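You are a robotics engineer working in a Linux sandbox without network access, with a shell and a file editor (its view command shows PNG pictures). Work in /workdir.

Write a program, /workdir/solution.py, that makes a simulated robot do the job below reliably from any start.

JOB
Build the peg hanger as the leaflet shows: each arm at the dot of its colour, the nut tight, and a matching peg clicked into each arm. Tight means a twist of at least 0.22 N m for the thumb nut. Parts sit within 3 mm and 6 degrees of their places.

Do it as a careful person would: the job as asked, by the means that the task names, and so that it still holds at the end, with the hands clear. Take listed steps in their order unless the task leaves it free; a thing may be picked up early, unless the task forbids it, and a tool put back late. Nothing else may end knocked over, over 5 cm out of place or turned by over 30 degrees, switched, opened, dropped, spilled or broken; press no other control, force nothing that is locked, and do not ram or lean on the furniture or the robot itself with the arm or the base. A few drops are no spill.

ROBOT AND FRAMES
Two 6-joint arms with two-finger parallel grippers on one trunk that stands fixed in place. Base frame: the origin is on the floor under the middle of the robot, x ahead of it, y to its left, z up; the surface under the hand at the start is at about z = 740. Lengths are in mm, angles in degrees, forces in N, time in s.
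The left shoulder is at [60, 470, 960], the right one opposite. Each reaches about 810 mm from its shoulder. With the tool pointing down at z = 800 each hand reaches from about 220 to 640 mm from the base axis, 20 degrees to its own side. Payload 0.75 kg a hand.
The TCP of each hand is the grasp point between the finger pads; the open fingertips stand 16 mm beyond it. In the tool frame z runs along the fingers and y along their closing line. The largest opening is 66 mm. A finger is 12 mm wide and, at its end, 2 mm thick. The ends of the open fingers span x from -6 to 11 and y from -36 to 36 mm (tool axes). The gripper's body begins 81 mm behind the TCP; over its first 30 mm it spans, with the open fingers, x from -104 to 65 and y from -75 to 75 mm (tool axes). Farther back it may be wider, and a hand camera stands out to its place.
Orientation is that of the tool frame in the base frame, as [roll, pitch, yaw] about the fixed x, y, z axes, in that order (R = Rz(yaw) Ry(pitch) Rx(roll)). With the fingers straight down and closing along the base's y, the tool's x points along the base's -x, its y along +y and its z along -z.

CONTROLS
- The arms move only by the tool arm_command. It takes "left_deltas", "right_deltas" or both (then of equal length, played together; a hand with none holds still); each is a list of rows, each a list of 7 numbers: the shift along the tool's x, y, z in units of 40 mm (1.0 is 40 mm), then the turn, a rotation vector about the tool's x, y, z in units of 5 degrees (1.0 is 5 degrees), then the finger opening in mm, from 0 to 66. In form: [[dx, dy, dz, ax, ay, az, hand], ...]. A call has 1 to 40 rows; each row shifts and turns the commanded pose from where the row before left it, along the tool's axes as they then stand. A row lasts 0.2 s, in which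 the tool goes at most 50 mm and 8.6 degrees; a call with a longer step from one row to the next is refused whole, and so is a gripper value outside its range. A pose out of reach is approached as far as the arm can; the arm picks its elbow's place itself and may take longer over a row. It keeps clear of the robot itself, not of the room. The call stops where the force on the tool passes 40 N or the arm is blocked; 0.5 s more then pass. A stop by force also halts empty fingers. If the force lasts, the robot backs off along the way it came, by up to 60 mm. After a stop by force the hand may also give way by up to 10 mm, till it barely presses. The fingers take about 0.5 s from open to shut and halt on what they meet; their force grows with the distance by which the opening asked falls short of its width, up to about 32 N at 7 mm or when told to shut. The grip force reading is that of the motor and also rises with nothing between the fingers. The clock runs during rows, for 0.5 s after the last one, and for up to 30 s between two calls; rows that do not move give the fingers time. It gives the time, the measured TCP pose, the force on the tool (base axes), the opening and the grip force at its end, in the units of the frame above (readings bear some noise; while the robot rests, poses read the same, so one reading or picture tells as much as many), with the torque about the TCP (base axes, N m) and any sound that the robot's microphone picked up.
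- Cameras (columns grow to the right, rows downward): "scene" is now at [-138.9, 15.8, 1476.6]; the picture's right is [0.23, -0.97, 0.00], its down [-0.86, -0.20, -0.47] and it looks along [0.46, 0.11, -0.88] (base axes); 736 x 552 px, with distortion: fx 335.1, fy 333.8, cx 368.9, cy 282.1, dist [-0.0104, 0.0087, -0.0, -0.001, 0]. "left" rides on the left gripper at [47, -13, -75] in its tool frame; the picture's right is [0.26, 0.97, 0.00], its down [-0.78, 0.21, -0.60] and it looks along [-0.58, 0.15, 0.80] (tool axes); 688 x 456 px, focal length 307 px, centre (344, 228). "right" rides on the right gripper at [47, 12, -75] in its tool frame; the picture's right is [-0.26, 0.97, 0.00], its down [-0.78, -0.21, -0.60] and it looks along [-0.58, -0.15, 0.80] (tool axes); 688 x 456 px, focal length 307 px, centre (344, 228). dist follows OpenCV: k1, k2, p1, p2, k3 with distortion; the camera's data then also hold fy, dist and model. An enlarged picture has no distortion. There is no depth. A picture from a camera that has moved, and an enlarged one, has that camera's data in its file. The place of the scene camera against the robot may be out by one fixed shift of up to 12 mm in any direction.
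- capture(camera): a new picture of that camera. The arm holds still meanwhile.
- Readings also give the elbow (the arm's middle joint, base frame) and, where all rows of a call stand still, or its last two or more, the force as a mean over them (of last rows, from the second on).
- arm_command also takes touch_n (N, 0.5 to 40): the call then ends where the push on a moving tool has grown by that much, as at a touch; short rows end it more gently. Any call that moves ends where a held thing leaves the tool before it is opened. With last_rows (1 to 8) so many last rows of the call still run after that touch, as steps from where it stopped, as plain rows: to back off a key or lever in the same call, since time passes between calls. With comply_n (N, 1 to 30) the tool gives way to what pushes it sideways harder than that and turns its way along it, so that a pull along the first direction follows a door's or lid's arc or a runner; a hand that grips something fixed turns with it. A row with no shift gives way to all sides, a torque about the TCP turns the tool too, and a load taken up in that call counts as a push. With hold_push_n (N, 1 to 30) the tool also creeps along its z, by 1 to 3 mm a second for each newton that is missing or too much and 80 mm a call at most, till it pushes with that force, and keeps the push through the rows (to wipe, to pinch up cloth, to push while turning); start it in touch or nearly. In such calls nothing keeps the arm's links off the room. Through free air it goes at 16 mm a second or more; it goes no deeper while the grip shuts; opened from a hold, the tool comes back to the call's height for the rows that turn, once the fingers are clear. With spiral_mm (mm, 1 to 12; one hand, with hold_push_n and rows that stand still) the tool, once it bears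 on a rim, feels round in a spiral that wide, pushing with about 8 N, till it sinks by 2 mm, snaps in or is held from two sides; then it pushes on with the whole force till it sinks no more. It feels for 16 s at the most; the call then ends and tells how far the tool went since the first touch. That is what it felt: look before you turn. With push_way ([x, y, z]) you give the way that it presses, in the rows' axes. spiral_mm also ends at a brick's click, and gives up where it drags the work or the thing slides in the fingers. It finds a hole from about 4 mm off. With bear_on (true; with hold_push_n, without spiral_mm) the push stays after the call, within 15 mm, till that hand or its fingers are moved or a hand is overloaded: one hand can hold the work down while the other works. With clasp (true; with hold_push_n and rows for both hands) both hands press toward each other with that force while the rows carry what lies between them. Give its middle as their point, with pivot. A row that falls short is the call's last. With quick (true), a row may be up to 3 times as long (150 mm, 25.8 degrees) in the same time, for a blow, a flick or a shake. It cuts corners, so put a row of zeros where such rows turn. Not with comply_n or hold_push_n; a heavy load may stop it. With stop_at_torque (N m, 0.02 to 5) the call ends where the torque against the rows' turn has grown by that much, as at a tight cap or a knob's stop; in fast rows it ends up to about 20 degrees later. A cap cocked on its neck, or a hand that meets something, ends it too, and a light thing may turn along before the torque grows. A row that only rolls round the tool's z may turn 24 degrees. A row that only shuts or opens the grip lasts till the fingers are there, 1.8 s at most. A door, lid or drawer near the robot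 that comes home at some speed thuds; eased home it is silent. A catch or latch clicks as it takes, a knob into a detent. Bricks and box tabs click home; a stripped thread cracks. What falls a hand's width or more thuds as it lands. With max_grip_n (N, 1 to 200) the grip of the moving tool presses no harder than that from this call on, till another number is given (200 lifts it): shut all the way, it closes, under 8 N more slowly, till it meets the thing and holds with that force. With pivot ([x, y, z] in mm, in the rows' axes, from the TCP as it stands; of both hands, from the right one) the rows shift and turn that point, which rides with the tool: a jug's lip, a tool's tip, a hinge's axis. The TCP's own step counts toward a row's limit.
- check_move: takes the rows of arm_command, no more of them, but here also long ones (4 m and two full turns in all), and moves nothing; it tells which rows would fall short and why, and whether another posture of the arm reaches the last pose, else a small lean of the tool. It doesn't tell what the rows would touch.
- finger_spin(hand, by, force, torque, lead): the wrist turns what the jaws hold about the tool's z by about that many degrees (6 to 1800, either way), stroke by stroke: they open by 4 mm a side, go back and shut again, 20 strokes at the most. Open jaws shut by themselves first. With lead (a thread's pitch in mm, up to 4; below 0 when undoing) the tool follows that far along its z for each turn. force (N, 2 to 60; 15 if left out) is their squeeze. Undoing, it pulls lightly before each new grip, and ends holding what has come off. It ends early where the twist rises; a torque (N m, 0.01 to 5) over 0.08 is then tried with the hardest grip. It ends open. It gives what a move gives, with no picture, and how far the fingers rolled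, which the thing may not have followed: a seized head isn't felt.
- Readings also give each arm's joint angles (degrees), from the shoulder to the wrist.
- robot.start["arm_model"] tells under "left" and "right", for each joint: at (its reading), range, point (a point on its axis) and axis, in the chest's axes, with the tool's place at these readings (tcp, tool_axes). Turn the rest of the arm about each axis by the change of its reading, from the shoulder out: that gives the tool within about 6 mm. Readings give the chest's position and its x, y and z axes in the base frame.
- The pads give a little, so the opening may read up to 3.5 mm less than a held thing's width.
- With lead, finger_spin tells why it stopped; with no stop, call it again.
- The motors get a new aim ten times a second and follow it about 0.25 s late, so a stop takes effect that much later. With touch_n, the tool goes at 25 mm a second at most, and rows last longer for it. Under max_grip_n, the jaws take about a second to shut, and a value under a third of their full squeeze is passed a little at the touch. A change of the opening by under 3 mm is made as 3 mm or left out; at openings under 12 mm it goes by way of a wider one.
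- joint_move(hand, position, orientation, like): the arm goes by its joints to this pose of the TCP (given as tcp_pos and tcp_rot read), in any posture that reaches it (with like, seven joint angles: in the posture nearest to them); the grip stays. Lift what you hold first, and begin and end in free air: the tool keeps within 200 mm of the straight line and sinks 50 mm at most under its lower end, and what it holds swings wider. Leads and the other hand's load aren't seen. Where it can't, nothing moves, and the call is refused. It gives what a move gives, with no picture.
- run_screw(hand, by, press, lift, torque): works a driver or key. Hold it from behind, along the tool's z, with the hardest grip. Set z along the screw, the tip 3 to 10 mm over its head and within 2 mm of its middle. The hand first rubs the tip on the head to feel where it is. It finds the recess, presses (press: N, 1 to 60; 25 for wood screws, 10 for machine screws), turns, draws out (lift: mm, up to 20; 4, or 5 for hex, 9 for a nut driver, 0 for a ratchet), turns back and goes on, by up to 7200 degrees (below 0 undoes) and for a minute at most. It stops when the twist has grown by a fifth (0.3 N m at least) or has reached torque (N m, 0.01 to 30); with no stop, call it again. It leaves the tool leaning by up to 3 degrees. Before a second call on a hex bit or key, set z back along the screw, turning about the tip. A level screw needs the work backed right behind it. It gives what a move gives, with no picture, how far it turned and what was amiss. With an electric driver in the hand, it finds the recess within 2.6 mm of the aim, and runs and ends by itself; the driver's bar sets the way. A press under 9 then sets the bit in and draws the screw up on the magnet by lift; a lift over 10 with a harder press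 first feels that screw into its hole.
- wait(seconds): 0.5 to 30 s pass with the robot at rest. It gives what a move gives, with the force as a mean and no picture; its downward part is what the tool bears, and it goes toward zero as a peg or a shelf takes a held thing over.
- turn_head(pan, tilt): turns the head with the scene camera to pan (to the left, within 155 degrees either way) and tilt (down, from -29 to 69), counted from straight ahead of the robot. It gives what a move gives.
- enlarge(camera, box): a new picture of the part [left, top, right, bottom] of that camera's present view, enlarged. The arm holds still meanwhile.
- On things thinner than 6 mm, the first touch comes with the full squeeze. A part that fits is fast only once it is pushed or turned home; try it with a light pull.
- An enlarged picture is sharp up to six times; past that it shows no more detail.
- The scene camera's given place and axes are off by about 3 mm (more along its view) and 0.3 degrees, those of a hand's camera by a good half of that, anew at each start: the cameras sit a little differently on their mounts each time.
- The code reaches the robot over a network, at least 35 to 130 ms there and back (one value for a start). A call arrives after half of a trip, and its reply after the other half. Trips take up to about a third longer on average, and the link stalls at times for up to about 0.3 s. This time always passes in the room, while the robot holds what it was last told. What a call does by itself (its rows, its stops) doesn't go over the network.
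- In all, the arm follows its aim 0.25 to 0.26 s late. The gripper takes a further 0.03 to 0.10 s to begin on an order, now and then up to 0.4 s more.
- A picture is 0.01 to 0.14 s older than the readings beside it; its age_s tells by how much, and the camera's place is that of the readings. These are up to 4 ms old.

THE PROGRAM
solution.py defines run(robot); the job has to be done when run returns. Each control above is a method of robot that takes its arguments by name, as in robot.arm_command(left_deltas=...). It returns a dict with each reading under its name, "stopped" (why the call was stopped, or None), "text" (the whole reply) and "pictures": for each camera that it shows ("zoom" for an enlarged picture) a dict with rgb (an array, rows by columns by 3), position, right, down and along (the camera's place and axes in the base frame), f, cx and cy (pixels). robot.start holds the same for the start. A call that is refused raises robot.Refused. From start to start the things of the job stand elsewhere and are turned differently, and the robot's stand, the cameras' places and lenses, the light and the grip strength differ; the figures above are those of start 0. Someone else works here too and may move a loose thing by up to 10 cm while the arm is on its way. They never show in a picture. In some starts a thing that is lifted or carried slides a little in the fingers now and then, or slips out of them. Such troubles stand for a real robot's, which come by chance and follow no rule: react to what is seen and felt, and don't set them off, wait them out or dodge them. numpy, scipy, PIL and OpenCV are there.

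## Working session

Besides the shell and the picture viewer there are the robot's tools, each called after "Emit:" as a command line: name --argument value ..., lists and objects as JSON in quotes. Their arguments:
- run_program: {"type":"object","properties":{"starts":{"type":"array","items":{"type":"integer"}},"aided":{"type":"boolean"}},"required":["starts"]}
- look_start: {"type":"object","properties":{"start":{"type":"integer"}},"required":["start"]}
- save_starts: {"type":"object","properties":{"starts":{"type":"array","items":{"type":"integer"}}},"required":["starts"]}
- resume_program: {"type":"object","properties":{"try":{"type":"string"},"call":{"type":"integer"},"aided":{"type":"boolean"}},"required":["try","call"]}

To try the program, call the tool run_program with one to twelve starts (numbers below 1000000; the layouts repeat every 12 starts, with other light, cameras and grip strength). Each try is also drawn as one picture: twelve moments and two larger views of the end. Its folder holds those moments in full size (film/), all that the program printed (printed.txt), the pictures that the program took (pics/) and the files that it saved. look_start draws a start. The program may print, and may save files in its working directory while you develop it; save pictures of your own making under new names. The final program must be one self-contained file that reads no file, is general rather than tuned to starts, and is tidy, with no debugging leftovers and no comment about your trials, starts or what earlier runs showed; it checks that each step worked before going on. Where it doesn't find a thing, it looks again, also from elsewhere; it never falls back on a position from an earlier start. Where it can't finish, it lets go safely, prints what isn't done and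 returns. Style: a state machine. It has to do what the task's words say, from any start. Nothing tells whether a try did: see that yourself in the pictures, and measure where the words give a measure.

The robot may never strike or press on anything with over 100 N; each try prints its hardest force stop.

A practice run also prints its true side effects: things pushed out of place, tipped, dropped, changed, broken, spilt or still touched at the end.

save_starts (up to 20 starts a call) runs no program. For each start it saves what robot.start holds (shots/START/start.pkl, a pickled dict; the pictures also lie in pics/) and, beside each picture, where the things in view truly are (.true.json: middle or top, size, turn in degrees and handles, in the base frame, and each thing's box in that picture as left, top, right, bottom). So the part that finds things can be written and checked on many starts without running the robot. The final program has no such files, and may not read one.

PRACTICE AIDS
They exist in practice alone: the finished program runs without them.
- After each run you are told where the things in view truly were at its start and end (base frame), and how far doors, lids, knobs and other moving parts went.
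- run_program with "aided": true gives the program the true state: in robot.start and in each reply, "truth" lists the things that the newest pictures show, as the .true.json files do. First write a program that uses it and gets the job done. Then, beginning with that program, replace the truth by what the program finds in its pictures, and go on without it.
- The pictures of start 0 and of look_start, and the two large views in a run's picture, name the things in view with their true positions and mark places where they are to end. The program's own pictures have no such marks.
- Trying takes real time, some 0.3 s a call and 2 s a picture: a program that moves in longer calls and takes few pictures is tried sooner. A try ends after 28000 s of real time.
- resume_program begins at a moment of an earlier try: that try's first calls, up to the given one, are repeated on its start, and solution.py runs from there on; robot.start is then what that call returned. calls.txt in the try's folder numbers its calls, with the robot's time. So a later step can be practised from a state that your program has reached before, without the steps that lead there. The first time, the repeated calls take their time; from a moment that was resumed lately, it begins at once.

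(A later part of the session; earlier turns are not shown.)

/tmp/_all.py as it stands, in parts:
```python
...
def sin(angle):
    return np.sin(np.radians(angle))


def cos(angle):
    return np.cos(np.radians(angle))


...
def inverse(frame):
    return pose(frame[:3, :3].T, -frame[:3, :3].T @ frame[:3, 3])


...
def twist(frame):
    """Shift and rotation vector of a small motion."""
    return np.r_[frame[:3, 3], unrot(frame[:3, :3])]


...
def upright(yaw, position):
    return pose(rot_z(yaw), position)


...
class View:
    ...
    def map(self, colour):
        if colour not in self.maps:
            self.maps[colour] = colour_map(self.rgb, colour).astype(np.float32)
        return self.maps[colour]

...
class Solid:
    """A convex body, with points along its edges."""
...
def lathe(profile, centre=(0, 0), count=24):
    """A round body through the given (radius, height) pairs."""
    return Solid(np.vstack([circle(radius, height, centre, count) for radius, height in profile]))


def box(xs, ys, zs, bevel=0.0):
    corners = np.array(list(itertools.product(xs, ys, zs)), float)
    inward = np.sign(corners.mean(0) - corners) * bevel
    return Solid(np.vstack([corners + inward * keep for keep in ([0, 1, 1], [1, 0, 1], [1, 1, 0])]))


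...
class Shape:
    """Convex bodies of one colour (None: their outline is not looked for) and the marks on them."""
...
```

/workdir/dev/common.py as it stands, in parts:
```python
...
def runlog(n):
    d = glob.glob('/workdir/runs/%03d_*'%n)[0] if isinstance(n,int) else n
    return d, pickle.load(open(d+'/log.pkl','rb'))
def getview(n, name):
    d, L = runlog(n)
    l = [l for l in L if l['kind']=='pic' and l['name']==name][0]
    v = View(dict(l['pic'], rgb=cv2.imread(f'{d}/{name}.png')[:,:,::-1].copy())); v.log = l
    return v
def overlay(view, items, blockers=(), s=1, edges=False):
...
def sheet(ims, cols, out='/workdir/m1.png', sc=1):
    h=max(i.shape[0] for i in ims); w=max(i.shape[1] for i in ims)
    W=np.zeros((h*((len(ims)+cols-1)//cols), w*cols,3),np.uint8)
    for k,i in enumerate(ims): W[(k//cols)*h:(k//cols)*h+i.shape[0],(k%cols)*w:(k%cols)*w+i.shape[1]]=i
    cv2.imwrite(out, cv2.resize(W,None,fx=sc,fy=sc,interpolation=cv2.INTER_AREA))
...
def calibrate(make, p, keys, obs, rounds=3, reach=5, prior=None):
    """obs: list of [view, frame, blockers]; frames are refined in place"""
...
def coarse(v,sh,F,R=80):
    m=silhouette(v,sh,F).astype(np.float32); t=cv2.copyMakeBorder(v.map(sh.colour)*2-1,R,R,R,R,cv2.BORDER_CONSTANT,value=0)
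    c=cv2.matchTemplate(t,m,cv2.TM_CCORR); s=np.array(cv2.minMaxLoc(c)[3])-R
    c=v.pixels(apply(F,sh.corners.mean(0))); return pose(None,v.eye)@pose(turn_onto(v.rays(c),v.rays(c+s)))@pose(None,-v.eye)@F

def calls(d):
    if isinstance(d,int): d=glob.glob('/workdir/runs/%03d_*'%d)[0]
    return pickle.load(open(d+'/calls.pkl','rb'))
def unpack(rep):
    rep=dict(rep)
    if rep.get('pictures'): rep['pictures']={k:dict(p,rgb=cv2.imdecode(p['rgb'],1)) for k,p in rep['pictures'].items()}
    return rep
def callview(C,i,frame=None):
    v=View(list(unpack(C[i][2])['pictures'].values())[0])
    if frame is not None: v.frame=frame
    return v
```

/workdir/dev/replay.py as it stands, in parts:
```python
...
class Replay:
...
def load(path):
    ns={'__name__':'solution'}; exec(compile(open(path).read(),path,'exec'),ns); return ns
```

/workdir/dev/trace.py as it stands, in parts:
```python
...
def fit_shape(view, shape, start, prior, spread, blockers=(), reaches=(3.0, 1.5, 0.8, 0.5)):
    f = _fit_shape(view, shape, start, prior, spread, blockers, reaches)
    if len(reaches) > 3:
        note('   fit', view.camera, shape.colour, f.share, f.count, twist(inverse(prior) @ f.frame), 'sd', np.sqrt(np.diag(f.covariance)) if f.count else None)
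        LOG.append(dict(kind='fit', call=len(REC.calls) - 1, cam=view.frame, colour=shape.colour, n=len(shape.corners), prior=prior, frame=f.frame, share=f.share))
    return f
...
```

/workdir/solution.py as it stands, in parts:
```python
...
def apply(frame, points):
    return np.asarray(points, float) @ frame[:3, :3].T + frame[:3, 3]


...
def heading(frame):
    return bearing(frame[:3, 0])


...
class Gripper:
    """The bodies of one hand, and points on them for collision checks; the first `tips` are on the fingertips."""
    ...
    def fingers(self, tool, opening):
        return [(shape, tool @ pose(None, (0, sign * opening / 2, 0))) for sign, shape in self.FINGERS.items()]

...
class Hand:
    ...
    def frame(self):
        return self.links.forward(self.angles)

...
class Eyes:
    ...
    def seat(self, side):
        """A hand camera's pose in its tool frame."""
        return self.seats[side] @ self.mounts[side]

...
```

Emit:
run_program --starts '[0]'

```text
start 0: the program ran to its end; ended at 63 s after 37 calls; force stops 0; side effects: ph arm6 is still touched; ph arm6 does not stay where it was left; picture: runs/011_start0/film.png
truly, at the start (base frame, mm): hanger arm middle [618.0, 296.0, 749.0], turned 5.0 degrees; hanger arm middle [444.0, 181.0, 749.0], turned 179.0 degrees; hanger arm middle [438.0, 443.0, 749.0], turned 150.0 degrees; hanger arm middle [603.0, 351.0, 749.0], turned -8.0 degrees; hanger arm middle [482.0, 236.0, 749.0], turned 18.0 degrees; hanger arm middle [600.0, 480.0, 749.0], turned 94.0 degrees; hanger arm middle [655.0, 192.0, 749.0], turned -72.0 degrees; hanger arm middle [460.0, 314.0, 749.0], turned -4.0 degrees; clamping disc middle [316.0, -251.0, 744.0], turned -135.0 degrees; swivel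 peg middle [579.0, -193.0, 785.0], turned -82.0 degrees; swivel peg middle [641.0, -233.0, 785.0], turned -82.0 degrees; swivel peg middle [566.0, -98.0, 785.0], turned -82.0 degrees; swivel peg middle [628.0, -138.0, 785.0], turned -82.0 degrees; swivel peg middle [622.0, -90.0, 785.0], turned -82.0 degrees; swivel peg middle [573.0, -145.0, 785.0], turned -82.0 degrees; swivel peg middle [635.0, -186.0, 785.0], turned -82.0 degrees
truly, at the end (base frame, mm): hanger arm middle [618.0, 296.0, 749.0], turned 5.0 degrees; hanger arm middle [444.0, 181.0, 749.0], turned 179.0 degrees; hanger arm middle [438.0, 443.0, 749.0], turned 150.0 degrees; hanger arm middle [603.0, 351.0, 749.0], turned -8.0 degrees; hanger arm middle [482.0, 236.0, 749.0], turned 18.0 degrees; hanger arm middle [600.0, 480.0, 749.0], turned 94.0 degrees; hanger arm middle [594.0, 50.0, 859.0], turned -1.0 degrees; hanger arm middle [460.0, 314.0, 749.0], turned -4.0 degrees; clamping disc middle [316.0, -251.0, 744.0], turned -135.0 degrees; swivel peg middle [579.0, -193.0, 785.0], turned -82.0 degrees; swivel peg middle [641.0, -233.0, 785.0], turned -82.0 degrees; swivel peg middle [566.0, -98.0, 785.0], turned -82.0 degrees; swivel peg middle [628.0, -138.0, 785.0], turned -82.0 degrees; swivel peg middle [622.0, -90.0, 785.0], turned -82.0 degrees; swivel peg middle [573.0, -145.0, 785.0], turned -82.0 degrees; swivel peg middle [635.0, -186.0, 785.0], turned -82.0 degrees
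0.61]
[15 22s]    fit left None 1.0 114 [-0.11  0.24  0.1   0.07  0.05 -0.03] sd [0.16 0.37 0.23 0.17 0.16 0.18]
[16 25s]    follow 11 [-0.2  -0.56 -2.98  0.05  0.71 -0.16] bias [-0.17 -0.57 -0.04  0.06 -0.08 -0.03]
[17 28s]    follow 11 [-1.39  1.47 -1.45  0.13 -0.06 -0.14] bias [-0.26 -0.02 -0.3   0.    0.45 -0.5 ]
[18 28s]    fit right None 0.97 112 [-2.24 -1.67  3.31 -3.61  0.8   0.04] sd [0.55 0.47 0.66 0.3  0.3  0.23]
[19 31s]    follow 6 [-0.42  0.03  0.64 -0.11 -0.28 -0.1 ] bias [-0.13  0.24 -0.3   0.29  0.36 -0.17]
[20 31s]    fit right None 1.0 113 [ 0.09 -0.23  0.29 -0.39  0.45  0.16] sd [0.15 0.42 0.25 0.17 0.16 0.19]
[21 34s]    follow 10 [ 0.04 -1.37 -2.2  -0.25 -0.17  0.06] bias [ 0.03 -0.   -0.37  0.15  0.3   0.2 ]
[22 34s]    fit right None 0.99 115 [-0.16 -0.18  0.26 -0.14  0.21  0.1 ] sd [0.29 0.23 0.31 0.22 0.22 0.17]
[23 38s]    follow 13 [-0.58 -1.52  0.01 -0.04  0.26 -0.21] bias [ 0.06  0.    0.   -0.23  0.   -0.  ]
[24 38s]    fit right None 0.98 113 [-0.09  0.01 -0.03 -0.03 -0.03  0.06] sd [0.27 0.32 0.29 0.19 0.19 0.18]
[25 41s]    follow 10 [-0.3  -0.27  1.09  0.06  0.17 -0.1 ] bias [ 0.02  0.13  0.05 -0.32 -0.18  0.18]
[26 41s]    fit right None 0.99 114 [-0.36  0.18  0.22  0.08 -0.01  0.17] sd [0.38 0.12 0.24 0.17 0.18 0.19]
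[27 46s]    follow 14 [-0.95 -0.66 -2.44 -0.18  0.49  0.18] bias [ 0.1  -0.24 -0.19  0.06 -0.06  0.3 ]
[29 46s] == choose
[29 46s] == take green arm 0 L(3,12 az-71 t44 b52) L(3,12 az0 t43 b52)
[30 53s]    follow 13 [-2.8   2.22 -1.42  0.59  0.22  0.06] bias [ 0.    0.48 -0.54  0.5   0.34 -0.07]
[31 53s]    fit left green 0.7 125 [ 5.75 -0.11 -2.46  0.33  0.03 -0.14] sd [0.53 0.12 0.44 0.33 0.17 0.07]
[32 55s]    follow 4 [-0.55  0.56  1.95  0.16 -0.49 -0.19] bias [ 0.    0.53 -0.68 -0.14  0.32  0.68]
[33 56s]    nudge [-0.35  0.53 -1.22  0.08  0.39  0.48] dq [ 0.02  1.26 -0.74  0.08 -0.19  0.71] way [ 0  1 -1  1 -1  1] bias [ 0.    0.48 -0.75  0.04  0.46  0.03] Fz 4.8
[34 57s]    nudge [ 0.82 -0.29  0.63  0.02 -0.27 -0.08] dq [ 0.01  0.5  -0.43  0.4  -0.07 -1.13] way [ 0  1 -1  1 -1 -1] bias [ 0.    0.47 -0.65 -0.05  0.54  0.29] Fz 4.1
[35 58s]    fingers 0 15.9 [ 0.87 -0.39 -0.09 -0.01 -0.06 -0.07]
[35 58s] == fit
[36 63s]    follow 20 [-0.76  1.72 -0.5  -0.2   0.33  0.03] bias [ 0.01  0.38 -0.67 -0.32  0.34  0.01]
[37 63s]    fit left green 0.47 57 [ 1.02  0.08 -0.79  2.72  0.25 -1.08] sd [0.43 0.08 0.22 0.43 0.11 0.07]
Setback: the green arm has slipped in the left hand
[37 63s] == recover
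real time 108
```

```bash
cd /workdir/dev; cat > show.py <<'E'
# usage: show.py run [call ...]  -> overlays of the logged fits
from common import *
d=glob.glob('/workdir/runs/'+sys.argv[1]+'*')[0]; C=calls(d); L=pickle.load(open(d+'/log.pkl','rb'))
ims=[]
for c in map(int,sys.argv[2:]):
    fs=[l for l in L if l['kind']=='fit' and l['call']==c]
    v=callview(C,c,fs[0]['cam'] if fs else None); items=[]
    if fs:
        best={}
        for f in fs:
            key=(f['colour'],f['n'],tuple((f['frame'][:2,3]/25).round()))
            if key not in best or f['share']>best[key]['share']: best[key]=f
        for f in best.values():
            for k in (Arm,Peg,Disc,Nut):
                if f['colour'] and len(k(f['colour']).shape.corners)==f['n']: items.append((k(f['colour']).shape,f['frame']))
    im=overlay(v,items); cv2.putText(im,str(c),(5,22),0,.7,(0,0,255),2); ims.append(cv2.resize(im,(688,round(im.shape[0]*688/im.shape[1]))))
sheet(ims,2 if len(ims)<5 else 3,sc=1 if len(ims)<5 else .75)
E
python3 show.py 011 31 37; head -16 ../runs/011_start0/printed.txt | cut -c1-170
```

```text
[0 0s] == calibrate
[5 5s]    fit scene None 0.97 112 [-0.75 -0.07  0.76 -0.28  0.18 -0.14] sd [2.84 0.26 2.91 0.45 0.46 0.32]
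[6 9s]    follow 9 [-0.56  0.94 -2.89  0.42  0.03 -0.07] bias [-0.08 -0.12 -0.31  0.09  0.12 -0.13]
[7 9s]    fit left None 0.97 113 [-1.84  1.55  1.97  0.56 -0.48 -0.72] sd [0.64 0.49 0.72 0.33 0.33 0.25]
[8 11s]    follow 7 [-2.78 -0.75 -0.61  0.09  0.36 -0.17] bias [-0.21  0.11 -0.13 -0.58 -0.11  0.43]
[9 11s]    fit left None 0.99 113 [-1.87  0.4   1.62 -0.24  0.   -0.3 ] sd [0.4  0.08 0.24 0.16 0.17 0.18]
[10 15s]    follow 10 [-0.97  0.94 -1.01 -0.06  0.36  0.12] bias [ 0.07  0.07 -0.19 -0.62 -0.01  0.37]
[11 15s]    fit left None 0.99 112 [-0.85  0.54  0.88  0.1   0.06  0.02] sd [0.28 0.29 0.27 0.19 0.19 0.18]
[12 18s]    follow 13 [-0.33  1.88  0.51  0.1   0.09  0.23] bias [ 0.1   0.   -0.12  0.34  0.   -0.42]
[13 18s]    fit left None 0.99 113 [-0.41  0.23  0.18  0.03  0.07 -0.05] sd [0.28 0.2  0.3  0.22 0.22 0.16]
[14 22s]    follow 10 [-1.06  1.59 -0.97  0.07 -0.22  0.06] bias [ 0.03  0.27 -0.7  -0.37  0.47  0.61]
[15 22s]    fit left None 1.0 114 [-0.11  0.24  0.1   0.07  0.05 -0.03] sd [0.16 0.37 0.23 0.17 0.16 0.18]
[16 25s]    follow 11 [-0.2  -0.56 -2.98  0.05  0.71 -0.16] bias [-0.17 -0.57 -0.04  0.06 -0.08 -0.03]
[17 28s]    follow 11 [-1.39  1.47 -1.45  0.13 -0.06 -0.14] bias [-0.26 -0.02 -0.3   0.    0.45 -0.5 ]
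[18 28s]    fit right None 0.97 112 [-2.24 -1.67  3.31 -3.61  0.8   0.04] sd [0.55 0.47 0.66 0.3  0.3  0.23]
[19 31s]    follow 6 [-0.42  0.03  0.64 -0.11 -0.28 -0.1 ] bias [-0.13  0.24 -0.3   0.29  0.36 -0.17]
```

View /workdir/m1.png

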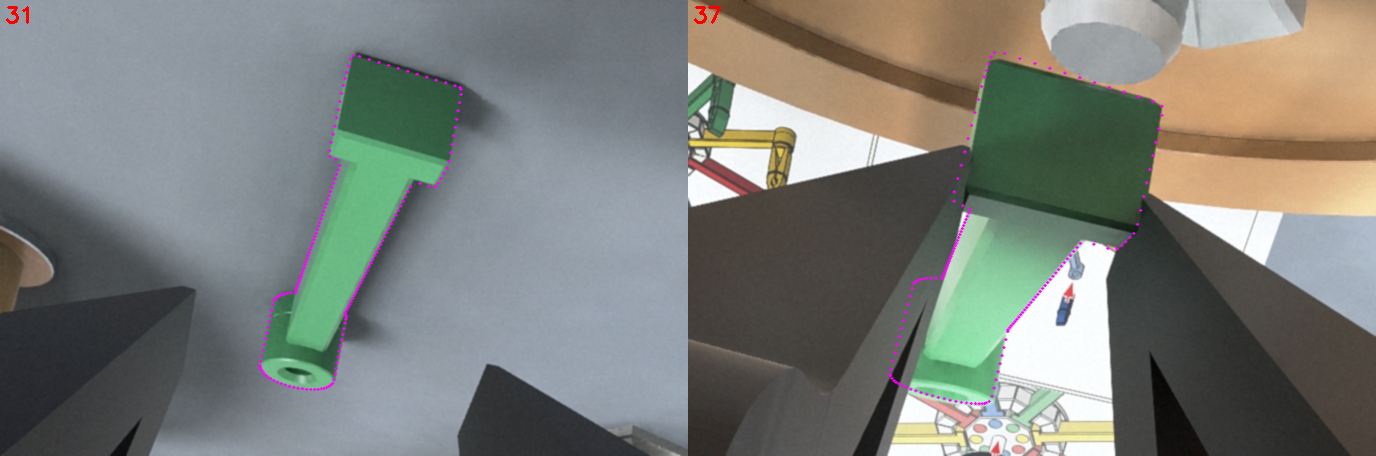

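```bash
cd /workdir/dev; cat > cal_arm2.py <<'E'
from common import *
def arm(p,c):
    b=p['bb']; bar=Solid([(x,s*y,z) for x in(1,84) for s in(1,-1) for y,z in((p['w']-b,0),(p['w'],b),(p['w'],p['hb']-b),(p['w']-b,p['hb']))])
    return Shape([box((0,p['tt']),(-p['tw'],p['tw']),(0,p['h']),p['bev']),bar,
      lathe([(p['R']-.5,0),(p['R'],.5),(p['R'],p['H']-p['rb']),(p['R']-p['rb'],p['H'])],(101-p['R'],0),32)],c)
p=dict(R=9.45,tt=6.5,tw=8.65,H=18.1,h=13.6,hb=13.6,w=5,bev=.5,rb=.6,bb=.9)
F0=upright(-4,[460-50.5*cos(-4),314-50.5*sin(-4),740]); obs=[]; sh=arm(p,'blue')
for n in ['arm1_z','arm2_z','arm3_z','arm4_z']:
    v=getview(5,n); G=coarse(v,sh,F0); f=fit_shape(v,sh,G,G,[10,10,10,3,3,3],reaches=(4,2,1,.5)); obs.append([v,f.frame,[]])
d='../runs/011_start0'; C=calls(d); L=pickle.load(open(d+'/log.pkl','rb'))
for c in (31,37):
    l=[l for l in L if l['kind']=='fit' and l['call']==c][0]; v=callview(C,c,l['cam']); v.maps['blue']=v.map('green'); obs.append([v,l['frame'],[]])
F1=[o[1] for o in obs]
calibrate(lambda p:arm(p,'blue'),p,['R','tt','tw','H','h','hb','w'],obs,rounds=4,reach=6)
for (v,F,_),G in zip(obs,F1): print(twist(inverse(G)@F))
ims=[overlay(v,[(arm(p,'blue'),F)]) for v,F,_ in obs]
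sheet(ims,3,sc=.8)
E
python3 cal_arm2.py
```

```text
rms 0.17 {'R': 9.45, 'tt': 6.61, 'tw': 8.64, 'H': 18.29, 'h': 13.29, 'hb': 13.5, 'w': 5.05}
rms 0.17 {'R': 9.46, 'tt': 6.62, 'tw': 8.64, 'H': 18.26, 'h': 13.21, 'hb': 13.4, 'w': 5.07}
rms 0.17 {'R': 9.46, 'tt': 6.62, 'tw': 8.65, 'H': 18.33, 'h': 13.2, 'hb': 13.43, 'w': 5.07}
rms 0.18 {'R': 9.46, 'tt': 6.61, 'tw': 8.65, 'H': 18.29, 'h': 13.19, 'hb': 13.37, 'w': 5.08}
sd [0.01 0.04 0.01 0.06 0.05 0.06 0.01]
[-0.07 -0.11  0.13 -0.58 -0.07  0.08]
[-0.33  0.01  0.45 -0.6   0.3  -0.06]
[-0.08 -0.12  0.1  -0.63 -0.16  0.07]
[-0.08  0.06  0.24  0.54  0.12 -0.  ]
[ 0.45  0.16 -0.37 -0.12  0.   -0.06]
[ 1.91  0.31 -0.76 -2.64 -0.21 -0.37]
```

View /workdir/m1.png

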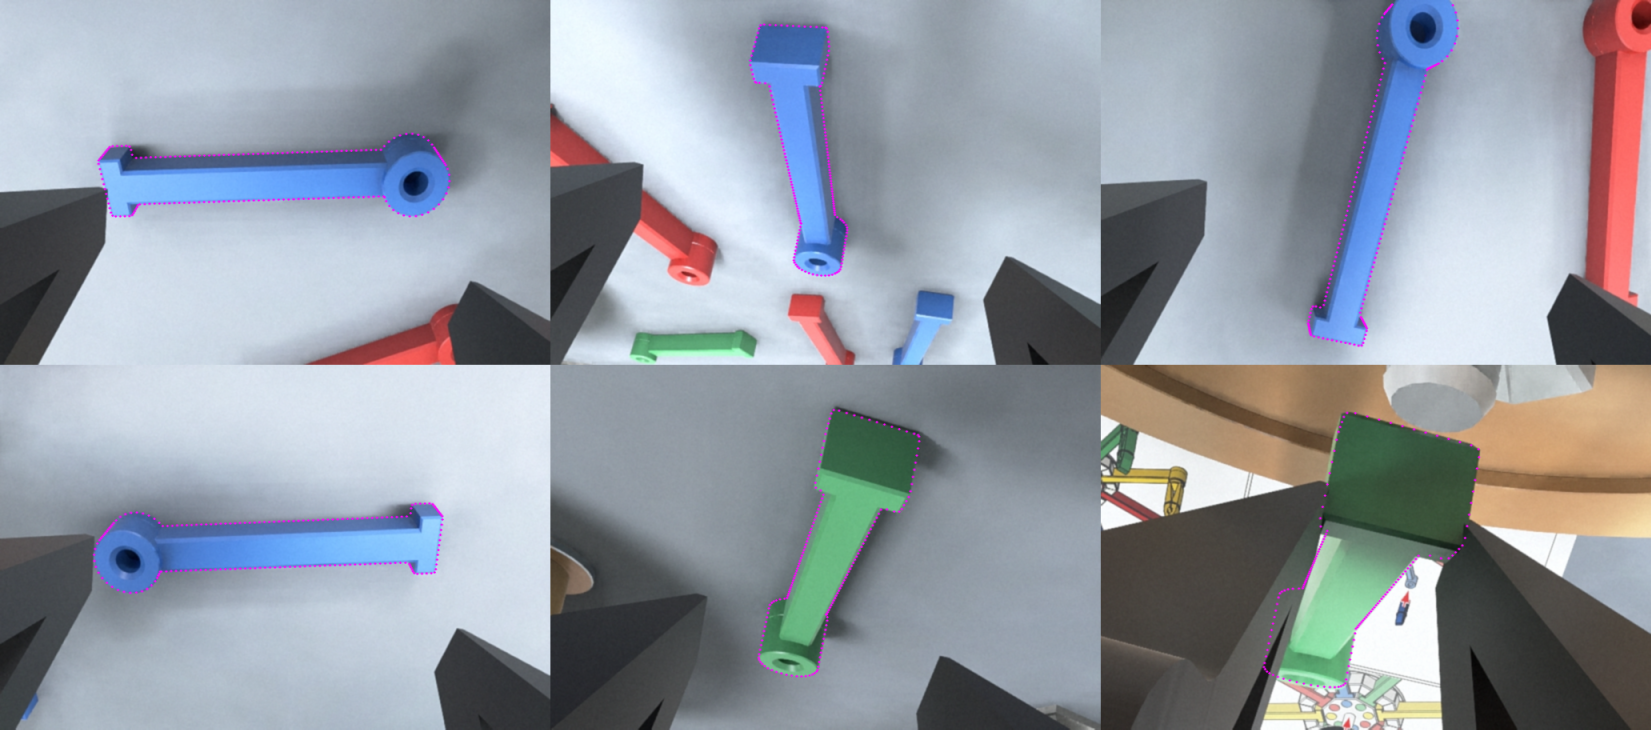

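```bash
cd /workdir/dev; cat >> common.py <<'E'

def snap(d,name=None,index=-1,call=None):
    """(namespace, job) restored from a state snapshot of a run"""
    from replay import Replay, load
    d=glob.glob('/workdir/runs/'+d+'*')[0]; L=[l for l in pickle.load(open(d+'/log.pkl','rb')) if l['kind']=='state' and (name is None or l['name']==name) and (call is None or l['call']<=call)]
    ns=load('/workdir/solution.py'); R=Replay(d); ns['REC']=R; l=L[index]; R.calls=[0]*(l['call']+1)
    return ns, ns['restore'](l['data']), l
E
cat > v18.py <<'E'
from common import *
ns,job,l=snap('011','fit'); print(job.eyes.known, job.world.hub[:3,3])
d='../runs/011_start0'; C=calls(d); L=pickle.load(open(d+'/log.pkl','rb')); ims=[]
for p in job.world.loose[:9]: print(p.name,p.middle,heading(p.frame).round(1))
for c,w in ((31,34.3),(37,17.3)):
    l=[l for l in L if l['kind']=='fit' and l['call']==c][0]; v=callview(C,c,l['cam']); print(apply(l['prior'],[50.5,0,9.1]),apply(l['frame'],[50.5,0,9.1]),C[c-1][2]['left_grip_width'])
    T=v.frame@inverse(job.eyes.seat('left')); ims.append(overlay(v,Gripper('left').fingers(T,w)))
    T=v.frame@inverse(job.eyes.seats['left']); ims.append(overlay(v,Gripper('left').fingers(T,w)))
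print(job.eyes.seats['left'])
sheet(ims,2)
E
python3 v18.py
```

```text
[[-0.84 -0.05  0.12  0.93  0.11 -0.12]
 [-0.29 -0.    0.06  2.33 -3.35 -1.24]
 [ 1.39  1.25 -1.64 -1.48 -1.19 -1.24]
 [ 0.77 -0.68  2.49 -0.06  0.04  0.01]
 [-0.92 -0.12  5.36  0.06  0.07  0.06]
 [ 0.44 -0.09  0.87  0.04 -0.14 -0.14]
 [ 0.92  0.91  0.02  0.01  0.04  0.08]] [524.47  54.47 831.02]
green arm [437.54 445.43 749.07] 150.2
yellow arm [445.59 184.39 749.04] 179.4
blue arm [460.02 316.81 749.05] -3.5
red arm [482.94 239.69 749.03] 18.1
blue arm [602.76 354.21 749.05] -8.3
red arm [617.33 299.57 747.4 ] 5.0
yellow arm [599.19 483.35 749.01] 94.7
green arm [659.21 197.99 746.57] -72.0
dark disc [ 320.65 -248.78  744.51] 4.1
[656.44 203.14 749.1 ] [657.97 197.59 746.62] 33.9
[598.53  56.79 857.3 ] [599.58  55.51 856.25] 15.9
[[  0.26  -0.78  -0.58  46.66]
 [  0.97   0.21   0.15 -12.51]
 [ -0.    -0.6    0.8  -75.37]
 [  0.     0.     0.     1.  ]]
```

View /workdir/m1.png

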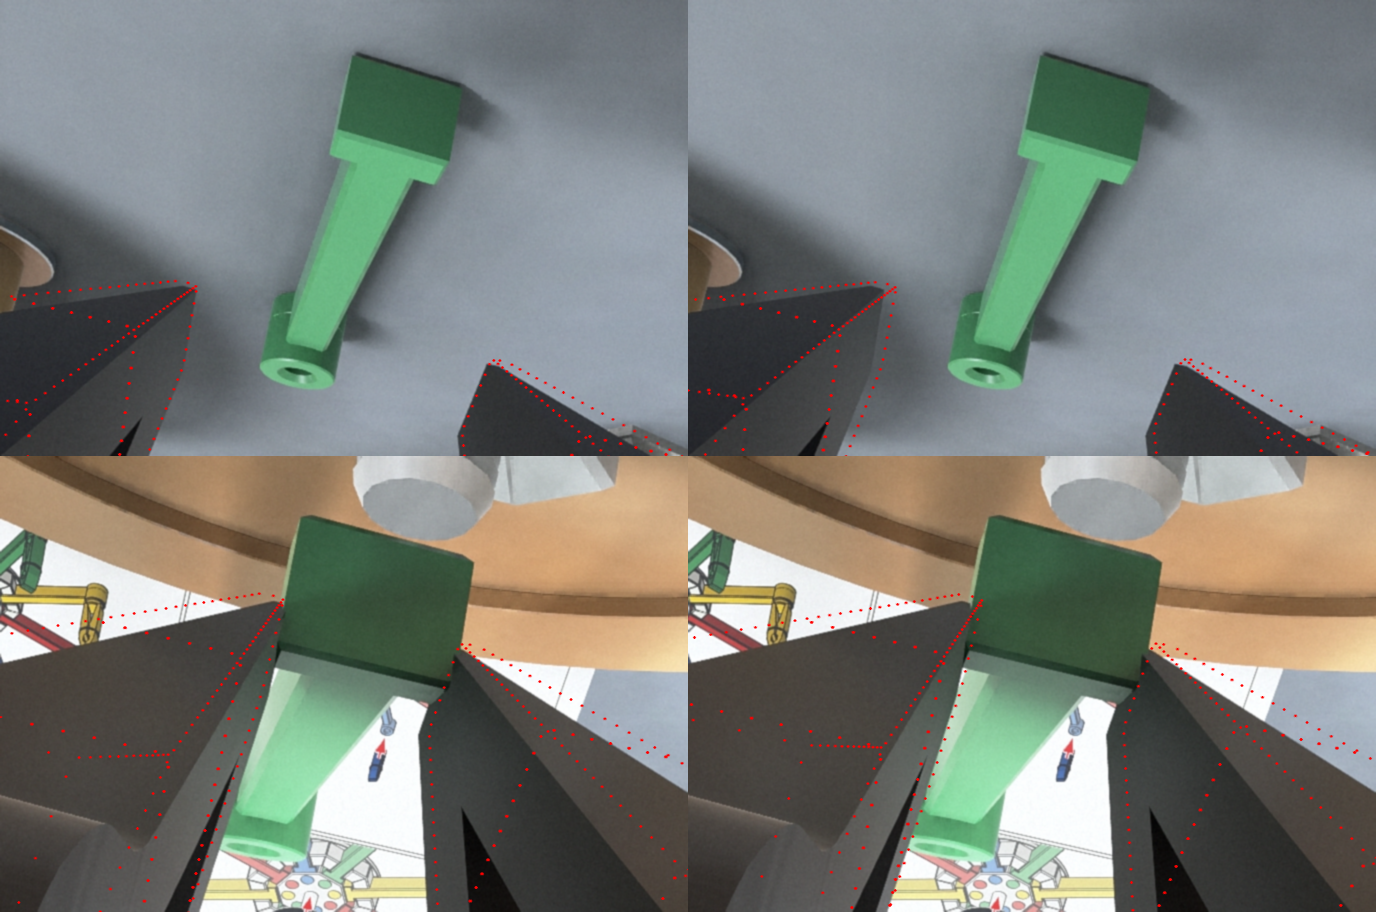

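```bash
cd /workdir/dev; cat > v19.py <<'E'
from common import *
C=calls('../runs/011_start0')
def crop(im,b,s): return cv2.resize(im[b[1]:b[3],b[0]:b[2]],None,fx=s,fy=s,interpolation=cv2.INTER_CUBIC)
raw=lambda c: list(unpack(C[c][2])['pictures'].values())[0]['rgb'][:,:,::-1]
g=lambda im:(255*(im/255.)**.7).astype(np.uint8)
a=cv2.imread('../runs/005_start0/arm4_z.png'); b=cv2.imread('../runs/005_start0/arm3_z.png')
sheet([g(crop(raw(37),(250,40,500,290),2.4)),g(crop(raw(31),(315,40,480,205),3.63)),crop(a,(470,150,570,280),4.6),crop(b,(240,350,360,450),5)],2)
E
python3 v19.py
```

```text
(no output)
```

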